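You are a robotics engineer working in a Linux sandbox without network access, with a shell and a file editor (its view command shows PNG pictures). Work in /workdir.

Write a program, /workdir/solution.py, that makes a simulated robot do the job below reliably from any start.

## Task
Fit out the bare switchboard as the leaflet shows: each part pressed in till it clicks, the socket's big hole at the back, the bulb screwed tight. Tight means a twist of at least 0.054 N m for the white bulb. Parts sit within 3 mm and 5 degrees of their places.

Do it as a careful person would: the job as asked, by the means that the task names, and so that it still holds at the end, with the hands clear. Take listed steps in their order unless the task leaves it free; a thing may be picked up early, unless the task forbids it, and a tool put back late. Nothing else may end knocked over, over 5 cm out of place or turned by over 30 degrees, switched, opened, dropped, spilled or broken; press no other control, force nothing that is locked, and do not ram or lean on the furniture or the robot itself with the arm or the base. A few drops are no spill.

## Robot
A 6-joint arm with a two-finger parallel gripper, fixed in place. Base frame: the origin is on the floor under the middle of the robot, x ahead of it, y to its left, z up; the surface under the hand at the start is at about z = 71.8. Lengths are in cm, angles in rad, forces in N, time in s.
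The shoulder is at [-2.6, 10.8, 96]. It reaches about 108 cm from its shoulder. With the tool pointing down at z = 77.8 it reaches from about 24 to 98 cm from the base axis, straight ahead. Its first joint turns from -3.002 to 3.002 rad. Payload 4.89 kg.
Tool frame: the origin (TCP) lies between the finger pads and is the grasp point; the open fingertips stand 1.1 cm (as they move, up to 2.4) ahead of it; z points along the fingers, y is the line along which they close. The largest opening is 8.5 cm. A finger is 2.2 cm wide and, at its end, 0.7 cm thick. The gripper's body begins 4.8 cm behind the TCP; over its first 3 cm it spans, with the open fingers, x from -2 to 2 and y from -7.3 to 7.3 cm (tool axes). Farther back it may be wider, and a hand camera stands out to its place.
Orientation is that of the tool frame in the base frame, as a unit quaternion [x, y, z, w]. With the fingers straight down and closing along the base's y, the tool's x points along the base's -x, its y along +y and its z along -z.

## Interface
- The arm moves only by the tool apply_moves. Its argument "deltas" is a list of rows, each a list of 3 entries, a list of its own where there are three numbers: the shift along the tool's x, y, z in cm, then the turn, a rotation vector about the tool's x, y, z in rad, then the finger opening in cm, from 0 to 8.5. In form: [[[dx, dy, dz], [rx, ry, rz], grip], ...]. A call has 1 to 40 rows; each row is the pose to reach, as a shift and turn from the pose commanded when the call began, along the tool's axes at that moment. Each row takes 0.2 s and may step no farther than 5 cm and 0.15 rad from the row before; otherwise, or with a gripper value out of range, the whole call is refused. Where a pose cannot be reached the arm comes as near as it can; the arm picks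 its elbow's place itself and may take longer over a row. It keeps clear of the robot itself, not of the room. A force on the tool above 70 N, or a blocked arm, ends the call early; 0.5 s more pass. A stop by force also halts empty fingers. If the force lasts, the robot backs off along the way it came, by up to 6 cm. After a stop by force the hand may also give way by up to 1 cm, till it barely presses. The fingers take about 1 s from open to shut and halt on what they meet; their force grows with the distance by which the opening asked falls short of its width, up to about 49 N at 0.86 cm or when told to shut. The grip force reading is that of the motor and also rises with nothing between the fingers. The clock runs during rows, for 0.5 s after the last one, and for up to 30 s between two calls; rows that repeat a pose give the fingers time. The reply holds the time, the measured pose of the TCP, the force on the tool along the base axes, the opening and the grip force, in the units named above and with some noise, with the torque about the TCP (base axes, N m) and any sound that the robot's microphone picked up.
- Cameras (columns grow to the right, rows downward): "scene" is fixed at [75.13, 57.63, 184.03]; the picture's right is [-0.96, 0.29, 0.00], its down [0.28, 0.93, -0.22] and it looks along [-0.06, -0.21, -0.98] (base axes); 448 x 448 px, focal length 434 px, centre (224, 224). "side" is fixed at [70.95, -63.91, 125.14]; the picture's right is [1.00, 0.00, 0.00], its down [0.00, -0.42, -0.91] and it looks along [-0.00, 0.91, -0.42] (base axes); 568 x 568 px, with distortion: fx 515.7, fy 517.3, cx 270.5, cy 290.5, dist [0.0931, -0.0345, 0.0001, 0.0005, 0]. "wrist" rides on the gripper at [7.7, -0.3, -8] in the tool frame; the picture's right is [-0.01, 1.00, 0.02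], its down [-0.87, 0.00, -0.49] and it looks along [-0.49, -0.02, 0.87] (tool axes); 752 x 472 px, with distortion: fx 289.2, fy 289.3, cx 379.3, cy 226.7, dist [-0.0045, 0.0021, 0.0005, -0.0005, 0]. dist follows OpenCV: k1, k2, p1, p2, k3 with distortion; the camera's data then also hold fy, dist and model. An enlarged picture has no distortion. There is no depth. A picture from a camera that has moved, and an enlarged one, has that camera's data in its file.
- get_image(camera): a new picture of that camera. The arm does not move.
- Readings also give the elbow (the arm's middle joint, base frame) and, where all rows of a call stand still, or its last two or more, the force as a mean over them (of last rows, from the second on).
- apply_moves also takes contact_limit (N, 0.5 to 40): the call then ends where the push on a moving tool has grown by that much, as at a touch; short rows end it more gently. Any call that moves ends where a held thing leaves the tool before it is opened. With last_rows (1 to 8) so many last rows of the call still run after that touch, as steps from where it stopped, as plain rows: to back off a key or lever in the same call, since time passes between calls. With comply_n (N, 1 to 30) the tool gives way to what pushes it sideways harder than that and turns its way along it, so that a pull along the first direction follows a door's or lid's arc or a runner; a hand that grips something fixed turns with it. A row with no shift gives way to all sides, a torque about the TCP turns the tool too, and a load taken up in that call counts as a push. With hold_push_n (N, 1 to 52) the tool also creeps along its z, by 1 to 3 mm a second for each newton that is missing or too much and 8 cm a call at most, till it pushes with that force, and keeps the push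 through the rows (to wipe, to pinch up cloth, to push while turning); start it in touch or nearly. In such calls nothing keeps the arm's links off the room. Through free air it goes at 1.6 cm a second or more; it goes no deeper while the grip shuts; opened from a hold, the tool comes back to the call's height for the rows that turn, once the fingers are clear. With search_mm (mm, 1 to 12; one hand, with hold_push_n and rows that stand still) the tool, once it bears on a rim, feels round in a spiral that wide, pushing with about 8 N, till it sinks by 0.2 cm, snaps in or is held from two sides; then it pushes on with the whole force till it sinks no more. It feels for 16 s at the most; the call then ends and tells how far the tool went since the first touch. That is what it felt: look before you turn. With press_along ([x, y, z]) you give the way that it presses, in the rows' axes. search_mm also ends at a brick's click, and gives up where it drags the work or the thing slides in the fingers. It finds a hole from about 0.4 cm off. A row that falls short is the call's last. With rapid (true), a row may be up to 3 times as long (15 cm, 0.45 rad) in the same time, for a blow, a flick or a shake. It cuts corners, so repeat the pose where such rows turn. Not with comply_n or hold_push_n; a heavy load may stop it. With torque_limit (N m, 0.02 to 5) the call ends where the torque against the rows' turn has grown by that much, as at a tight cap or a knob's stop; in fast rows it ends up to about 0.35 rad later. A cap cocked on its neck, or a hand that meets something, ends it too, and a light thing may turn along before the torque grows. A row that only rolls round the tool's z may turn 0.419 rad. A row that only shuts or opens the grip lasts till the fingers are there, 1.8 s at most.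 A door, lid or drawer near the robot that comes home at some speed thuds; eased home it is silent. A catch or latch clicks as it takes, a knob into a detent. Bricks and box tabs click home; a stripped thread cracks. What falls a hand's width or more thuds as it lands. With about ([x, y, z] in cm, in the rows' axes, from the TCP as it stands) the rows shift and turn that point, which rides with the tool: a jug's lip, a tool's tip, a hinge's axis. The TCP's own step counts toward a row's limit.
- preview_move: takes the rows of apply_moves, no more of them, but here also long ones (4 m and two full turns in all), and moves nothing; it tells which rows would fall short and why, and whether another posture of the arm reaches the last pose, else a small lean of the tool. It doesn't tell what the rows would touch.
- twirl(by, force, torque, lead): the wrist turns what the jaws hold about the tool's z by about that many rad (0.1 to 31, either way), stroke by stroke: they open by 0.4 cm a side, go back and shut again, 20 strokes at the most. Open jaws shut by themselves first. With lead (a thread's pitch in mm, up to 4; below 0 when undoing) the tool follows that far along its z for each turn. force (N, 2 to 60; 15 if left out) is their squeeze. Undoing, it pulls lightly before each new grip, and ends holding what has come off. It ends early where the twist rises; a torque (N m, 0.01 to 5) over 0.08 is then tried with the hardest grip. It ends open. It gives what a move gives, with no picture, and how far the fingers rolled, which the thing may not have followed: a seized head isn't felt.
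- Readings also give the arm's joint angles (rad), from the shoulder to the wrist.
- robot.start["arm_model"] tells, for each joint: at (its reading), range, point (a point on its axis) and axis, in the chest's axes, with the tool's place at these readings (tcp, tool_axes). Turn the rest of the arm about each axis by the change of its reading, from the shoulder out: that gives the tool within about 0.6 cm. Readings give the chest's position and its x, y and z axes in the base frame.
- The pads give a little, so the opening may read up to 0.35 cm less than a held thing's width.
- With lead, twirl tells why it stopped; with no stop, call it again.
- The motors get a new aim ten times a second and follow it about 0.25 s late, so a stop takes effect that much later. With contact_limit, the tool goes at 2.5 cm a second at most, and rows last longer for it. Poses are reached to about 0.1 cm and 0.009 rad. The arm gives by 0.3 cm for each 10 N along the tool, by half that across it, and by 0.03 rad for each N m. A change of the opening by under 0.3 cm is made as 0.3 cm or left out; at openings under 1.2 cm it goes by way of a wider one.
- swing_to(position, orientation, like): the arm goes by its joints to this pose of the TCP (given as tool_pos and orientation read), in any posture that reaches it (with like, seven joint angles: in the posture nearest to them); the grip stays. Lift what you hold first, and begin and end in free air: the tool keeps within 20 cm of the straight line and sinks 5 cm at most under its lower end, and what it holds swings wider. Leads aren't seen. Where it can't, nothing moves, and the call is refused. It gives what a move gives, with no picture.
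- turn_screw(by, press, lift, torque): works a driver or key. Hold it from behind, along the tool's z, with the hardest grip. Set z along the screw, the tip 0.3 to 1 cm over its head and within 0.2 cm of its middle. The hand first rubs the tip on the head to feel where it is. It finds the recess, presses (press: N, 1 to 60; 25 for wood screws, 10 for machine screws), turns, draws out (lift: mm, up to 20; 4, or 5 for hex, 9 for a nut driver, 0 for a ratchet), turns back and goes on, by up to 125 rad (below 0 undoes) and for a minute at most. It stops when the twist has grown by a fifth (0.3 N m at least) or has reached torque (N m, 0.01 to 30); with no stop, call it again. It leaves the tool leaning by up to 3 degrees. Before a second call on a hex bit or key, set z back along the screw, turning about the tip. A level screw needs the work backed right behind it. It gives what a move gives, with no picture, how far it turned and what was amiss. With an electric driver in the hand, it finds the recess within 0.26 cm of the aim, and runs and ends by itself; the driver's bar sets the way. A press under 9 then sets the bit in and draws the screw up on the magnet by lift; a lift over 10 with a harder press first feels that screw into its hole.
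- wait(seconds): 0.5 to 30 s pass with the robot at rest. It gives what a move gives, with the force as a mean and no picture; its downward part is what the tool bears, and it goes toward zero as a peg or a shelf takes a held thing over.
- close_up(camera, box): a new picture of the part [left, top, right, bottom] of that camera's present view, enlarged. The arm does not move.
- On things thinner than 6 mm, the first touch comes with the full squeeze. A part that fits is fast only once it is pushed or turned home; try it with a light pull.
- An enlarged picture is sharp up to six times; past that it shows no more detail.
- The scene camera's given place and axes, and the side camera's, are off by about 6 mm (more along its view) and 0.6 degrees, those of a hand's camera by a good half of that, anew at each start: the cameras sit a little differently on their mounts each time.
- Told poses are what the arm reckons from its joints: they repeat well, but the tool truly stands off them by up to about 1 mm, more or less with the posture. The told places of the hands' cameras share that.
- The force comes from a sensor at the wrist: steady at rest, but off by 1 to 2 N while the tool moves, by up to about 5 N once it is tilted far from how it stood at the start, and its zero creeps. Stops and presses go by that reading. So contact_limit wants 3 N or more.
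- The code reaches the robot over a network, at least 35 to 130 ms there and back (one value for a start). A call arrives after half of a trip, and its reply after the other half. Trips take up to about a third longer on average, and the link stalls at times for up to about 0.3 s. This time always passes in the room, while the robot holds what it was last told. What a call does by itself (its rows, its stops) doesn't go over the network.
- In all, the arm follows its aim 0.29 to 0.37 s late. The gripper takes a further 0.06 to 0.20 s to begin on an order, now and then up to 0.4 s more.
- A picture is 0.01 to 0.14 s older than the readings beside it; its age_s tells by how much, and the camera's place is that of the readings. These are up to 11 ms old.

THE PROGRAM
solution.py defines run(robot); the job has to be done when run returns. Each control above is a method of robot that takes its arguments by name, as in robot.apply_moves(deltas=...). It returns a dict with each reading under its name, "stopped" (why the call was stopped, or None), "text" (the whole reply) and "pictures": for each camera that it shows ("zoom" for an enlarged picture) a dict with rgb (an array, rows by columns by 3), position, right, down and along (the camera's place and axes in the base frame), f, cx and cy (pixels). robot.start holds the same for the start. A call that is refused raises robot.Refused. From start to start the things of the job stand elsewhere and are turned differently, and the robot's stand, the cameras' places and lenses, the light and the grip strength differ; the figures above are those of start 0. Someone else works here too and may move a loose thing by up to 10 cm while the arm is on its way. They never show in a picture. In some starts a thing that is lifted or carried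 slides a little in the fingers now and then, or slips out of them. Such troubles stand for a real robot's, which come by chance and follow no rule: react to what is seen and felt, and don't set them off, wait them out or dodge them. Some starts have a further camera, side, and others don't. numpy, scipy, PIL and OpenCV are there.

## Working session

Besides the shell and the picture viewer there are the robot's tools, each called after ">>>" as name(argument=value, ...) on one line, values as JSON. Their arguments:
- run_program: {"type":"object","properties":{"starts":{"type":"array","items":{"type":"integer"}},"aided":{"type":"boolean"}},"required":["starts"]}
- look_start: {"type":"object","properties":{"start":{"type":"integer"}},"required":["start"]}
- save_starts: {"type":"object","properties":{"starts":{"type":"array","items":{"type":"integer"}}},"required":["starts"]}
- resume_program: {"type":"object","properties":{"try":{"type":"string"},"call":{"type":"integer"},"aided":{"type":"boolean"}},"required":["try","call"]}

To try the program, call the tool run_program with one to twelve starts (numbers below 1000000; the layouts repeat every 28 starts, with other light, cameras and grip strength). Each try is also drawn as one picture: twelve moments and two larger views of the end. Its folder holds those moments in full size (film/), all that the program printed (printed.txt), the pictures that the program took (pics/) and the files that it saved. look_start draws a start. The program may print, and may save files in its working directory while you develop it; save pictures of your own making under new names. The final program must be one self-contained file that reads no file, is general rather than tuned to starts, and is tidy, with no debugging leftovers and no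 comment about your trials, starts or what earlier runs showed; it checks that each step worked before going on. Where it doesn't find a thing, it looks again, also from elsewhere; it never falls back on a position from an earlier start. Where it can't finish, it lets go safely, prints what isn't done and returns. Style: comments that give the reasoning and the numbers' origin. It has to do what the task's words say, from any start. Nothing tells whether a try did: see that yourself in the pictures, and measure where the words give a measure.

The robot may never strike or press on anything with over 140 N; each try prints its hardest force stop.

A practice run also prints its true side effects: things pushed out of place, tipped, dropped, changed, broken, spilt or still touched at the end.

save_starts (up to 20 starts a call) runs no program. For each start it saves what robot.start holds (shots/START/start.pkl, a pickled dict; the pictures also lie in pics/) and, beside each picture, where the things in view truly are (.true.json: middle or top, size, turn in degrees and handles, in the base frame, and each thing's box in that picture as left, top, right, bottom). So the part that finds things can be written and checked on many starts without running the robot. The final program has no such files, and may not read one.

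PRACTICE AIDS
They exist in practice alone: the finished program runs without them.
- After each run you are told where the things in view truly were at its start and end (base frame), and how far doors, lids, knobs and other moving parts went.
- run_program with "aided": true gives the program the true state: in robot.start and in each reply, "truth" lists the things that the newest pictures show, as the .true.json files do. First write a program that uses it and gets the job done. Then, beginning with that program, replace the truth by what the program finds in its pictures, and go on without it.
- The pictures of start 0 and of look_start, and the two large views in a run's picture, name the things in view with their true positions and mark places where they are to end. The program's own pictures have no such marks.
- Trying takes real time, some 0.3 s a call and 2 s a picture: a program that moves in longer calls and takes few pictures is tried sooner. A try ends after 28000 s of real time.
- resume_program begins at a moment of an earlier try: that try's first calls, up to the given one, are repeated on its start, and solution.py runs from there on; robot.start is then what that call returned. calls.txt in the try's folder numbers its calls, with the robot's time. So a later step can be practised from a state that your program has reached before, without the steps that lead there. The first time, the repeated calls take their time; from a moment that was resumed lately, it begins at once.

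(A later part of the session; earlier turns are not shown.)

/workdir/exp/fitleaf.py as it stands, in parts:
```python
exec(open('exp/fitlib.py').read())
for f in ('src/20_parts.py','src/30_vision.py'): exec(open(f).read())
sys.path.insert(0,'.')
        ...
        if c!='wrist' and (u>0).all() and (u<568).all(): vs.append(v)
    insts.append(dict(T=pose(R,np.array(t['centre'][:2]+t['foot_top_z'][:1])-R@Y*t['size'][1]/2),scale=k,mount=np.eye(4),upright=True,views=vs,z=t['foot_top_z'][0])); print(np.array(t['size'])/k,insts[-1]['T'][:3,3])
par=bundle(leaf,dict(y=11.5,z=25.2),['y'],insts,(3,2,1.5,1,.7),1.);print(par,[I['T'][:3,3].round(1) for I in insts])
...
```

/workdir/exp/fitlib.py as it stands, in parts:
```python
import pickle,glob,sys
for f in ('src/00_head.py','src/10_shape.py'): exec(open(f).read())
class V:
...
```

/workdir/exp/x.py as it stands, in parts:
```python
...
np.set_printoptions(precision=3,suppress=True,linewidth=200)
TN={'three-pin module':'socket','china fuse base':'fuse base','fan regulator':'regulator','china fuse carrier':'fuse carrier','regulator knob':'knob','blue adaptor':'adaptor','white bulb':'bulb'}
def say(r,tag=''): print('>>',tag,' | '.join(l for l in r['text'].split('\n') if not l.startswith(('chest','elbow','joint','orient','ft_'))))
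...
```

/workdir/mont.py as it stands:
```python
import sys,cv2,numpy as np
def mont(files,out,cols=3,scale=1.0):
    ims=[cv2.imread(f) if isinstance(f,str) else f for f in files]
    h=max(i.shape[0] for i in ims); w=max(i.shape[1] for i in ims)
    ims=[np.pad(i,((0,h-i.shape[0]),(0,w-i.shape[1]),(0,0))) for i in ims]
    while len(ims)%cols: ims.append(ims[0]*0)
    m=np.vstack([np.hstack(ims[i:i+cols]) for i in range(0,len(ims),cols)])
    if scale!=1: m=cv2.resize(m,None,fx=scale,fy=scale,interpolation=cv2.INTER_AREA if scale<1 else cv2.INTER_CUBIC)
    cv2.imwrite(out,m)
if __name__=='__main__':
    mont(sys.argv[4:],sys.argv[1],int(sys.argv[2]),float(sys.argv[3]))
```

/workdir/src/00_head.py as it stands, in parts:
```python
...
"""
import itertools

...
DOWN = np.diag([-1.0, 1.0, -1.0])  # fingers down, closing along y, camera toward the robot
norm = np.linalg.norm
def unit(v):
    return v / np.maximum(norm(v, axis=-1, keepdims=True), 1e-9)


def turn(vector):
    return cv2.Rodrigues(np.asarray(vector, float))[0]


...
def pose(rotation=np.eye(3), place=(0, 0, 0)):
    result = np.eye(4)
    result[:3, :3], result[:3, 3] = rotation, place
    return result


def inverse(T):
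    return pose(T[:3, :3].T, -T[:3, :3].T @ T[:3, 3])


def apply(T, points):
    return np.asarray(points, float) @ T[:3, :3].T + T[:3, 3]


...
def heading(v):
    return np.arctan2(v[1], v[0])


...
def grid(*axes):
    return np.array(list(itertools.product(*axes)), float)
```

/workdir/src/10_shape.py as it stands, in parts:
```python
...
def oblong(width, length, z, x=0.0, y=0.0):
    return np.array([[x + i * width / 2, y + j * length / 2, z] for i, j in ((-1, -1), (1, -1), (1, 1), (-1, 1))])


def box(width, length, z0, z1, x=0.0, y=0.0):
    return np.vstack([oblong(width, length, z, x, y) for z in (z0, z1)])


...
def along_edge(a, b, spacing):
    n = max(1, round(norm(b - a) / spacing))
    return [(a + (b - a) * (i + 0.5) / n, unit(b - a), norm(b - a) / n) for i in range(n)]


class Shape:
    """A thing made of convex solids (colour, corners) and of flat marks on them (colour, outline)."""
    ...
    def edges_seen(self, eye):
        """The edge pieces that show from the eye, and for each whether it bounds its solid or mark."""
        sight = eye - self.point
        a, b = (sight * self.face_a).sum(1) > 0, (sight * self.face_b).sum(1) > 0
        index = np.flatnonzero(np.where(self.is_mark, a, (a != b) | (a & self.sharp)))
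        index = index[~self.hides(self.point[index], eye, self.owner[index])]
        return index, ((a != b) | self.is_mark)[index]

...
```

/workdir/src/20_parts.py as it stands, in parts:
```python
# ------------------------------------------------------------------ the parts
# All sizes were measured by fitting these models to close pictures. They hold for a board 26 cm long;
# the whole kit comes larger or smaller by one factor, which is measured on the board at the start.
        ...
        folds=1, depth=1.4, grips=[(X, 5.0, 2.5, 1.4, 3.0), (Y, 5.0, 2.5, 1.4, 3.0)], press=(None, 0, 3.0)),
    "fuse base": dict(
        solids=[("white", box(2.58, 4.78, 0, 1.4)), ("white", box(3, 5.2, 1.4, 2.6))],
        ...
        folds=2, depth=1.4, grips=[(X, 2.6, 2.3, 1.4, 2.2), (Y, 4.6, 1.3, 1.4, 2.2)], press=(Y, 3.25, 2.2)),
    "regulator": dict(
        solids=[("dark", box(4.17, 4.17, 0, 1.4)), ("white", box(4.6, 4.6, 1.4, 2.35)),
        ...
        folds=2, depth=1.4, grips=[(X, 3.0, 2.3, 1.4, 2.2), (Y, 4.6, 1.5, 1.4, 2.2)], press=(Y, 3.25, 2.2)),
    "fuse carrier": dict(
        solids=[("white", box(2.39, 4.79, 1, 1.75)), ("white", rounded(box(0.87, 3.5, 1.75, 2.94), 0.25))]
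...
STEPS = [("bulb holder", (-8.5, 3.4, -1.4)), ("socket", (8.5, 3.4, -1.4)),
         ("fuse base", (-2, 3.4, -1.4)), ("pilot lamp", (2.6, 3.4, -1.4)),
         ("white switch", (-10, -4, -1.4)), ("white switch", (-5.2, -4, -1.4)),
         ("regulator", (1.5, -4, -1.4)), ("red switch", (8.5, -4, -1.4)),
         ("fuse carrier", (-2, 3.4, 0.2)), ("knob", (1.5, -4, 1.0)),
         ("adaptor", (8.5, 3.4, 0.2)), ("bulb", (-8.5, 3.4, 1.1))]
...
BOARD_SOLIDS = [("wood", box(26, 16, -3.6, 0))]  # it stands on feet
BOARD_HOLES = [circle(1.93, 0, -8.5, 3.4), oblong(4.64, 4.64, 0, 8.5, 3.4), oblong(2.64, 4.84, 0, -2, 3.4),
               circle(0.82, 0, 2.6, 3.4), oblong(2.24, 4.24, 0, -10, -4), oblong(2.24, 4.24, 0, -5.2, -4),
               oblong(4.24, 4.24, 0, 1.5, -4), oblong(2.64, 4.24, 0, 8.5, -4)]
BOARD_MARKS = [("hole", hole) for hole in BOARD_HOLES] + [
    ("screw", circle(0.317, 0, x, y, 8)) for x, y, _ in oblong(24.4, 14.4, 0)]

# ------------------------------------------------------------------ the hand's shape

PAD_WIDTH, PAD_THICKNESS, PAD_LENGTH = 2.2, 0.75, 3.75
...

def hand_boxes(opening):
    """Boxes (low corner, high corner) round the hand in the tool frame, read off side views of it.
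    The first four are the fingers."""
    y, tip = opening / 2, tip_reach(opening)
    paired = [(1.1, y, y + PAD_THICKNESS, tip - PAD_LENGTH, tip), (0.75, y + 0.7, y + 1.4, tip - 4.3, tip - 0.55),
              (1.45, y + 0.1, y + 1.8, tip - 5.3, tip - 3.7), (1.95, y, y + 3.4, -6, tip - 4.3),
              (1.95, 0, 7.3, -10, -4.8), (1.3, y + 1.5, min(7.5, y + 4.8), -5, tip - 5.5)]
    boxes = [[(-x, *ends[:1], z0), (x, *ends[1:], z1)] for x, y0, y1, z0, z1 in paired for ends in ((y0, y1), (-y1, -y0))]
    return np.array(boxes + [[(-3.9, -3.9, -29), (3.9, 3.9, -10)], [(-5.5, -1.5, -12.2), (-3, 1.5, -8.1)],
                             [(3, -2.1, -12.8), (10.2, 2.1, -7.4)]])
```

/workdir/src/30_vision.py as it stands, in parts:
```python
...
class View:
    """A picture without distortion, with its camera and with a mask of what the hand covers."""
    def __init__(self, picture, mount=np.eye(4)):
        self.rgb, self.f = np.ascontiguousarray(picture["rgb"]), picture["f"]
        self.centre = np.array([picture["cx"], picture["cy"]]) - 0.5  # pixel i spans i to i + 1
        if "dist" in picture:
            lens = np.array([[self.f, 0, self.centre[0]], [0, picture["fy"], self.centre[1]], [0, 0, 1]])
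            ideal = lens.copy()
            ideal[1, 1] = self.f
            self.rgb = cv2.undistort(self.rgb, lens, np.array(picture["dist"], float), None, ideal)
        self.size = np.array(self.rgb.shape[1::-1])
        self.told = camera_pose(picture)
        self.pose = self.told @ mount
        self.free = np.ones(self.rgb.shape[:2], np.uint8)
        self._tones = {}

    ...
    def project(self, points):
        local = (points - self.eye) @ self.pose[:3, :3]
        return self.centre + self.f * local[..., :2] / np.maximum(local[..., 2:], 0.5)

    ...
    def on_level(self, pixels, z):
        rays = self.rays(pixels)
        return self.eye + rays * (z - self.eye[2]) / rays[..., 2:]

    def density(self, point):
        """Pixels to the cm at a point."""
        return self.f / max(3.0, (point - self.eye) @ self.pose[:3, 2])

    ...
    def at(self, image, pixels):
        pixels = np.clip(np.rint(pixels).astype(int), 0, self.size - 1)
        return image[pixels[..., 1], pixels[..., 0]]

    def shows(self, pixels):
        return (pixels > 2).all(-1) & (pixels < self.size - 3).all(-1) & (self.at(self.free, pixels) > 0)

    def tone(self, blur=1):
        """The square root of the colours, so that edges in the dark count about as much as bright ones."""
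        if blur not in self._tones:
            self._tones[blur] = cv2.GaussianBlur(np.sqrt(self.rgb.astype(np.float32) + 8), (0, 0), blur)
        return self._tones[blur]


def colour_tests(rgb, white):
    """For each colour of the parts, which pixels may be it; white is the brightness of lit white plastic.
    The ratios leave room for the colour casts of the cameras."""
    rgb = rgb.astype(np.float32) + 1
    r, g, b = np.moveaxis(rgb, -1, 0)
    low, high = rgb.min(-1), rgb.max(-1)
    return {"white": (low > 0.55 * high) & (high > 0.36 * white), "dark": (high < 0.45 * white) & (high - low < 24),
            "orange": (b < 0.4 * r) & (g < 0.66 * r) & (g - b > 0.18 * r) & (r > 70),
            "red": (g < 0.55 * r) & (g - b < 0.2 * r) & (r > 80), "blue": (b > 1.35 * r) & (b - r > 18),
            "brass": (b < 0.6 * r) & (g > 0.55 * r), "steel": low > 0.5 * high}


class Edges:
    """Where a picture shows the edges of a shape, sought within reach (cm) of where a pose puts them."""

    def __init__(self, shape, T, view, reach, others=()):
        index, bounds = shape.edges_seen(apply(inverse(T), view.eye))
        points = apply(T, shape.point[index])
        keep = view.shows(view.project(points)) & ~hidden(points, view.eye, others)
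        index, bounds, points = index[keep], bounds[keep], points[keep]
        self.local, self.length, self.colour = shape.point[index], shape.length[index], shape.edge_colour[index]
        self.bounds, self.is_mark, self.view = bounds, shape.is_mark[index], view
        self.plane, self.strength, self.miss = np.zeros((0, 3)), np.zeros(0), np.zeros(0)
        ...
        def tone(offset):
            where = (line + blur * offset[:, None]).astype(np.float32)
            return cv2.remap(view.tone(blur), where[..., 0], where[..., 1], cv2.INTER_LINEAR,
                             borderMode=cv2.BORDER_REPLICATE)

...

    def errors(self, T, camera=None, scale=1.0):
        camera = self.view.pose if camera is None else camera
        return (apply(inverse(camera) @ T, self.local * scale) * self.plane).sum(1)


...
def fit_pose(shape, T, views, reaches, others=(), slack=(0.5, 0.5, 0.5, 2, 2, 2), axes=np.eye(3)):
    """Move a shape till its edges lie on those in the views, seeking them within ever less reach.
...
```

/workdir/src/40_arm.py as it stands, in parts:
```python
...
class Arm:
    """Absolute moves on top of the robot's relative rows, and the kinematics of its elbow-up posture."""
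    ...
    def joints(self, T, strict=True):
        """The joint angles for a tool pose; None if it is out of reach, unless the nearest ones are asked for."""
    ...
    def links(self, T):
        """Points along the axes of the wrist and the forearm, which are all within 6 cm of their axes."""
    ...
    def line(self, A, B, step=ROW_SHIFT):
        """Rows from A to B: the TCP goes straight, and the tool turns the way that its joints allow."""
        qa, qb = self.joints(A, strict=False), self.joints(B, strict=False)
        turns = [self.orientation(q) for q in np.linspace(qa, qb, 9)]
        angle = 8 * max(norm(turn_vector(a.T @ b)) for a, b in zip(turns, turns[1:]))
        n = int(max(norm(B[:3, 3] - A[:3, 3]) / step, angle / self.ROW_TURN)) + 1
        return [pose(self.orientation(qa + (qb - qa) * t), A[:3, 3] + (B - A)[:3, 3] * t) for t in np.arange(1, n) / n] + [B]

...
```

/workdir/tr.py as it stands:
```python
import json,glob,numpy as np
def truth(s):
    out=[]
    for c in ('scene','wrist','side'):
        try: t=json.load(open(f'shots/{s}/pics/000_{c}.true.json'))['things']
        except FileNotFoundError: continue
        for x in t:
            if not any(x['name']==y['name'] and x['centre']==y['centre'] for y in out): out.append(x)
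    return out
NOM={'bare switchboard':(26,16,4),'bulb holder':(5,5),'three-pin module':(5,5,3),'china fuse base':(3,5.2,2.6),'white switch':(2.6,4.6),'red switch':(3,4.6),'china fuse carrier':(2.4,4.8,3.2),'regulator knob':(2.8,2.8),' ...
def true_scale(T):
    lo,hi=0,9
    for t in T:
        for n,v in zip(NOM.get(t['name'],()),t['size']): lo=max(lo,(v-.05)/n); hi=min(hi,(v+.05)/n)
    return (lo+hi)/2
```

View /workdir/v/a.png

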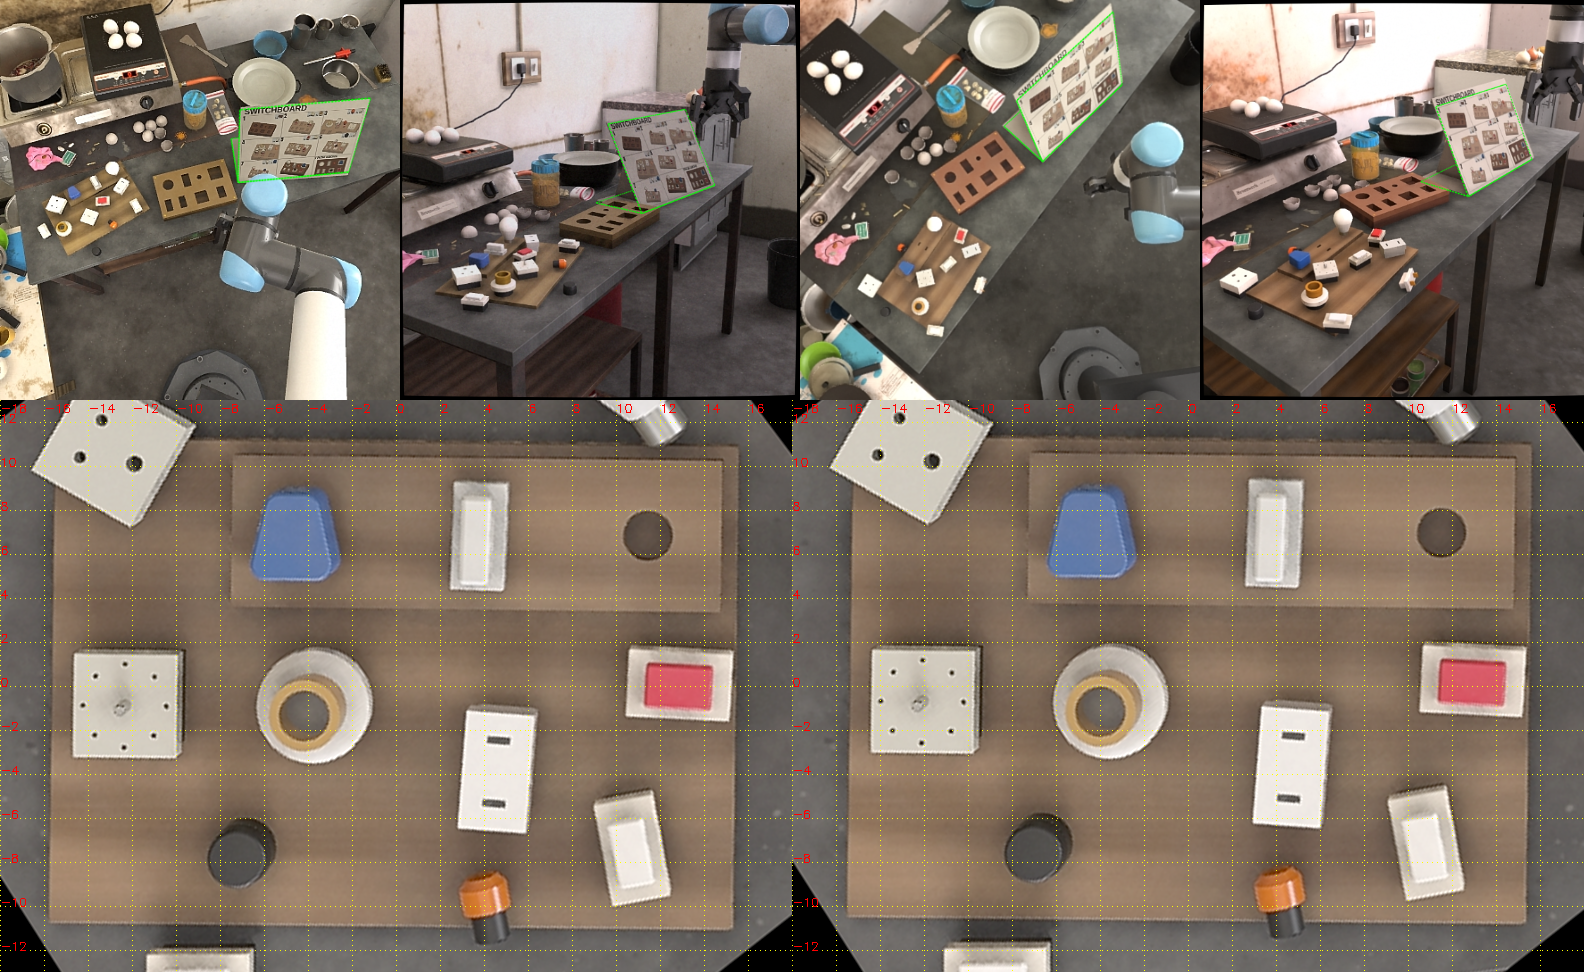

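```bash
cd /workdir && export OMP_NUM_THREADS=1 OPENBLAS_NUM_THREADS=1 && python3 - <<'E'
s=open('src/20_parts.py').read()
s=s.replace('''
# ------------------------------------------------------------------ the hand's shape''','''
# The wooden tray that the parts come on, with a raised rack along its back; its origin is on the table.
TRAY_TOP = 0.85
TRAY_SOLIDS = [("wood", box(31, 22, 0, TRAY_TOP)), ("wood", box(22, 7, TRAY_TOP, 1.75, 3.7, 7))]
TRAY_OUTLINES = [oblong(31, 22, 0), oblong(22, 7, 0, 3.7, 7)]

# The leaflet is a card that leans back over a foot plate; its origin is the middle of its lower edge.
LEAFLET_CARD = np.array([[x, y + back, z] for x in (-20, 20) for y, z in ((0, 0), (11.9, 25.25)) for back in (0, 0.15)])
LEAFLET_BULK = np.vstack([LEAFLET_CARD, oblong(40, 12, 0, 0, 6), oblong(26, 18.4, 0, 0, 9.2)])
LEAFLET_FOOT = box(40, 18.4, 0, 0.3, 0, 9.2)

# ------------------------------------------------------------------ the hand's shape''')
s=s.replace("def hand_boxes(opening):","def hand_boxes(opening):")
s+='''@functools.lru_cache(None)
def hand_points(opening):
    """Points all over the fingers, and points all over the rest of the hand."""
    def skin(low, high, spacing):
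        points = grid(*[np.linspace(a, b, int((b - a) / spacing) + 2) for a, b in zip(low, high)])
        return points[((points == low) | (points == high)).any(1)]
    boxes = hand_boxes(opening)
    return np.vstack([skin(*b, 0.4) for b in boxes[:4]]), np.vstack([skin(*b, 1.3) for b in boxes[4:]])


'''
open('src/20_parts.py','w').write(s)
s=open('src/00_head.py').read(); s=s.replace("import itertools","import functools\nimport itertools"); open('src/00_head.py','w').write(s)
s=open('src/30_vision.py').read()
s=s.replace("self._tones = {}","self._tones, self._grains = {}, {}")
s=s.replace('''        return self._tones[blur]

''','''        return self._tones[blur]

    def lines(self, spread):
        spread = round(1.25 ** round(np.log(max(spread, 1)) / np.log(1.25)), 2)
        if spread not in self._grains:
            self._grains[spread] = line_map(self.tone(), cv2.erode(self.free, np.ones((5, 5))), spread)
        return self._grains[spread]


def line_map(tone, valid, spread):
    """The edges of a picture, smeared by spread pixels, as (cos, sin) of twice their direction.
    Its product with that of a model's edge is about 1 on a like edge, and averages to 0 in clutter."""
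    dx, dy = cv2.Sobel(tone, -1, 1, 0) / 4, cv2.Sobel(tone, -1, 0, 1) / 4
    xx, yy, xy = (dx * dx).sum(2), (dy * dy).sum(2), (dx * dy).sum(2)
    thin = cv2.Canny((dx * 1000).astype(np.int16), (dy * 1000).astype(np.int16), 60, 100, L2gradient=True) > 0
    lines = np.dstack([yy - xx, -2 * xy]) * (thin * valid / (xx + yy + 0.3 ** 2))[..., None]
    lines = cv2.GaussianBlur(lines.astype(np.float32), (0, 0), spread) * np.float32(2.5 * spread)
    return lines / np.maximum(1, norm(lines, axis=2, keepdims=True))


def doubled(direction):
    x, y = np.moveaxis(unit(direction), -1, 0)
    return np.stack([x * x - y * y, 2 * x * y], -1).astype(np.float32)

''').replace("_grains","_lines")
s=s.replace('''    def errors(self, T''','''    def support(self, tolerance):
        """For each edge piece, from 0 to 1, how plainly the picture shows it just there."""
        return self.strength * np.exp(-0.5 * (self.miss / tolerance) ** 2)

    def errors(self, T''')
s+='''def edge_share(shape, T, views, tolerance, others=(), least=1.0):
    """The share of a shape's edges that the views bear out, counted on at least so many cm of them."""
    seen = [Edges(shape, T, view, 2.5 * tolerance, others) for view in views]
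    return sum(e.support(tolerance) @ e.length for e in seen) / max(least, sum(e.length.sum() for e in seen))


'''
open('src/30_vision.py','w').write(s)
E
cat > src/32_find.py <<'E'
# ------------------------------------------------------------------ finding the large things

LEVEL = (0.003, 0.003, 0.2, 2, 2, 0.1)  # slack for a thing that stands flat on the table


def find_outlines(view, outlines, middle, radius, scales, yaws, cell=0.35):
    """The likeliest (pose, scale) of flat outlines that lie level at the height of middle, within radius of it.
    The picture is redrawn as if seen from straight above, where each turn and size is one correlation."""
    half = int(max(norm(o[:, :2], axis=1).max() for o in outlines) * max(scales) / cell) + 2
    steps = np.arange(-int(radius / cell) - half, int(radius / cell) + half + 1) * cell
    ground = np.dstack([*np.meshgrid(steps, steps), np.zeros((len(steps),) * 2)]) + middle
    pixels = view.project(ground).astype(np.float32)
    blur = 1 if view.density(middle) * cell < 3 else 2
    above = cv2.remap(view.tone(blur), pixels[..., 0], pixels[..., 1], cv2.INTER_LINEAR, borderMode=cv2.BORDER_REPLICATE)
    lines = line_map(above, cv2.erode(view.shows(pixels).astype(np.uint8), None), 1.1)
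    points, ways, _ = map(np.array, zip(*[piece for o in outlines for a, b in zip(o, np.roll(o, -1, 0))
                                          for piece in along_edge(a, b, cell)]))
    found = []
    for scale, yaw in itertools.product(scales, yaws):
        R = turn(Z * yaw)
        pattern = np.zeros((2 * half + 1, 2 * half + 1, 2), np.float32)
        column, row = np.rint(points @ R[:2].T * scale / cell).astype(int).T + half
        np.add.at(pattern, (row, column), doubled(ways @ R[:2].T))
        _, score, _, (column, row) = cv2.minMaxLoc(cv2.matchTemplate(lines, pattern, cv2.TM_CCORR))
        found.append((score, pose(R, ground[row + half, column + half]), scale))
    return [item[1:] for item in sorted(found, key=lambda item: -item[0])[:8]]


def find_leaflet(views, middle, table):
    """The leaflet's (share of edges seen, pose, scale), sought within 55 cm of middle and facing the robot."""
    places = grid(*[np.arange(-55, 55, 1.4)] * 2, [0]) + [middle[0], middle[1], table]
    corners = LEAFLET_CARD[[0, 2, 6, 4]]
    points, ways, _ = map(np.array, zip(*[piece for a, b in zip(corners, np.roll(corners, -1, 0))
                                          for piece in along_edge(a, b, 4)]))
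    inner = points + 0.12 * (corners.mean(0) - points)
    papers = [cv2.blur(((v.rgb.min(2) > 0.7 * v.rgb.max(2)) & (v.rgb.max(2) > 1.2 * np.median(v.rgb))).astype(np.float32), (7, 7))
              for v in views]
    found = []
    for scale, yaw in itertools.product((0.95, 1.03), heading(middle) - np.pi / 2 + np.radians(np.arange(-60, 70, 5))):
        R, score = turn(Z * yaw), 0
        for view, paper in zip(views, papers):
            rim = places[:, None] + scale * points @ R.T
            pixels = view.project(rim)
            lines = view.at(view.lines(0.7 * view.density(middle)), pixels)
            agree = (lines * doubled(view.project(rim + ways @ R.T) - pixels)).sum(2)
            pale = view.at(paper, view.project(places[:, None] + scale * inner @ R.T))
            score = score + ((agree + 0.5 * pale - 0.3) * view.shows(pixels)).mean(1)
        found.append((score.max(), pose(R, places[score.argmax()])))
    fits = []
    for (_, T), scale in itertools.product(sorted(found, key=lambda item: -item[0])[:4], np.arange(0.92, 1.1, 0.02)):
        card = Shape([("white", LEAFLET_CARD)], (), scale, 1.0)
        T = fit_pose(card, T, views, (2.5, 1.5, 0.8, 0.5), slack=LEVEL)
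        fits.append((edge_share(card, T, views, 0.25, least=100), T, scale))
    return max(fits, key=lambda item: item[0])


E
cat > src/45_ground.py <<'E'
# ------------------------------------------------------------------ what is in the way


class Ground:
    """The height of everything on the table, as a map. What is clear of it can also be reached from above."""

    CELL, HALF = 0.15, 480

    def __init__(self, middle, solids, known):
        """solids are the corners of convex things; known are points round the part of the counter that was seen."""
        self.origin = middle[:2] - self.HALF * self.CELL
        outside = np.ones((2 * self.HALF,) * 2, np.uint8)
        cv2.fillConvexPoly(outside, cv2.convexHull(self.cells(known, clip=False).astype(np.int32)), 0)
        # Behind the work stand jars and a stove, which are not mapped: the ground there is taken to rise steeply.
        beyond = cv2.distanceTransform(outside, cv2.DIST_L2, 3) * self.CELL
        self.exact = (middle[2] + np.clip(2.5 * (beyond - 3), 0, 12.5)).astype(np.float32)
        for corners in solids:
            self.add(corners)
        self.tight = cv2.dilate(self.exact, np.ones((3, 3)))  # grown sideways by 1.5 mm
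        self.wide = cv2.dilate(self.exact, cv2.getStructuringElement(cv2.MORPH_ELLIPSE, (11, 11)))  # by 7.5 mm

    def cells(self, points, clip=True):
        cells = np.rint((points[..., :2] - self.origin) / self.CELL).astype(int)
        return np.clip(cells, 0, 2 * self.HALF - 1) if clip else cells

    def add(self, corners):
        planes = np.unique(ConvexHull(corners).equations.round(5), axis=0)
        (x0, y0), (x1, y1) = self.cells(corners).min(0), self.cells(corners).max(0) + 1
        flat = np.dstack(np.meshgrid(np.arange(x0, x1), np.arange(y0, y1))) * self.CELL + self.origin
        up = planes[:, 2] >= 0
        bound = -(flat @ planes[:, :2].T + planes[:, 3]) / np.where(up, np.maximum(planes[:, 2], 1e-7), planes[:, 2])
        top, bottom = bound[..., up].min(2), bound[..., ~up].max(2)
        window = self.exact[y0:y1, x0:x1]
        window[...] = np.where(top >= bottom, np.maximum(window, top), window)

    def gaps(self, points, heights):
        cells = self.cells(points)
        return points[..., 2] - heights[cells[..., 1], cells[..., 0]]

    def hand_gap(self, T, opening):
        """How far the hand could sink before it comes too near to something; the fingers may come nearer."""
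        fingers, rest = hand_points(round(opening, 1))
        return min(self.gaps(apply(T, fingers), self.tight).min() - 0.1, self.gaps(apply(T, rest), self.wide).min() - 0.5)

    def arm_gap(self, links):
        skin = links[:, None] + 6 * unit(grid((-1, 0, 1), (-1, 0, 1), (-1, 0)))
        return self.gaps(skin, self.wide).min()


E
cat > lib.py <<'E'
import glob,pickle,sys,time,json
for _f in sorted(glob.glob('/workdir/src/*.py')): exec(compile(open(_f).read(),_f,'exec'))
from mont import mont
from tr import truth,true_scale
np.set_printoptions(precision=2,suppress=True,linewidth=200)
cv2.setNumThreads(1)
TN={'three-pin module':'socket','china fuse base':'fuse base','fan regulator':'regulator','china fuse carrier':'fuse carrier','regulator knob':'knob','blue adaptor':'adaptor','white bulb':'bulb'}
def draw(sh,T,v,im=None,col=(0,255,0)):
    im=v.rgb[...,::-1].copy() if im is None else im
    idx,_=sh.edges_seen(apply(inverse(T),v.eye)); d=sh.tangent[idx]*sh.length[idx,None]*.3
    for a,b in zip(v.project(apply(T,sh.point[idx]-d)),v.project(apply(T,sh.point[idx]+d))): cv2.line(im,tuple((a*16).astype(int)),tuple((b*16).astype(int)),col,1,cv2.LINE_AA,4)
    return im
class Fake:
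    def __init__(s,start): s.start=start
def shot(s): return pickle.load(open(f'/workdir/shots/{s}/start.pkl','rb'))
E
cat > exp/t1.py <<'E'
from lib import *
ims=[]
for s in range(40):
    d=shot(s); b=truth(s)[0]; v=View(d['pictures']['scene']); t=time.time()
    C=find_outlines(v,[oblong(26,16,0)]+BOARD_HOLES,np.array([65,35,75.8]),45,(.94,1,1.06),np.radians(np.arange(0,360,4)))
    F=[]
    for T,k in C:
        sh=Shape(BOARD_SOLIDS,BOARD_MARKS,k,.6); T=fit_pose(sh,T,[v],(1,.6,.4),slack=(.003,.003,.2,2,2,5)); F.append((edge_share(sh,T,[v],.15),T,k))
    q,T,k=max(F,key=lambda f:f[0]); t1=time.time()-t; c=v.on_level(v.project(T[:3,3]),75.8)
    a=Arm(Fake(d)); sc=b['size'][0]/26; B=pose(turn(Z*np.radians(b['yaw'])),b['centre'][:2]+[b['foot_top_z'][1]]); u=unit((B[:3,3]-a.base)*[1,1,0])
    pull=[next(p for p in np.arange(-15,15,.5) if a.joints(pose(DOWN,apply(B,np.array(seat)*sc)+Z*h-u*p)) is not None) for (n,seat),h in ((STEPS[1],6),(STEPS[11],8.5))]
    ql,L,kl=find_leaflet([v],c,71.8)
    print(s,round(q,2),(c-b['centre'])[:2],round(np.degrees(heading(T[:,0]))-b['yaw']),'pull',np.array(pull),'leaf',round(ql,2),'%.1f %.1f'%(t1,time.time()-t),end=' || ' if s%2==0 else '\n')
    xs,ys=np.meshgrid(np.linspace(-21,21,190),np.linspace(1.03,-.03,132)); px=v.project(apply(L,np.dstack([xs,ys*11.9,ys*25.25])*kl)).astype('f4'); ims.append(cv2.remap(v.rgb[...,::-1],px[...,0],px[...,1],cv2.INTER_CUBIC))
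mont(ims,'v/a.png',8)
E
PYTHONPATH=. python3 exp/t1.py
```

```text
Traceback (most recent call last):
  File "/workdir/exp/t1.py", line 1, in <module>
    from lib import *
  File "/workdir/lib.py", line 2, in <module>
    for _f in sorted(glob.glob('/workdir/src/*.py')): exec(compile(open(_f).read(),_f,'exec'))
                                                      ~~~~^^^^^^^^^^^^^^^^^^^^^^^^^^^^^^^^^^^^
  File "/workdir/src/00_head.py", line 8, in <module>
    import cv2
ModuleNotFoundError: No module named 'cv2'
```

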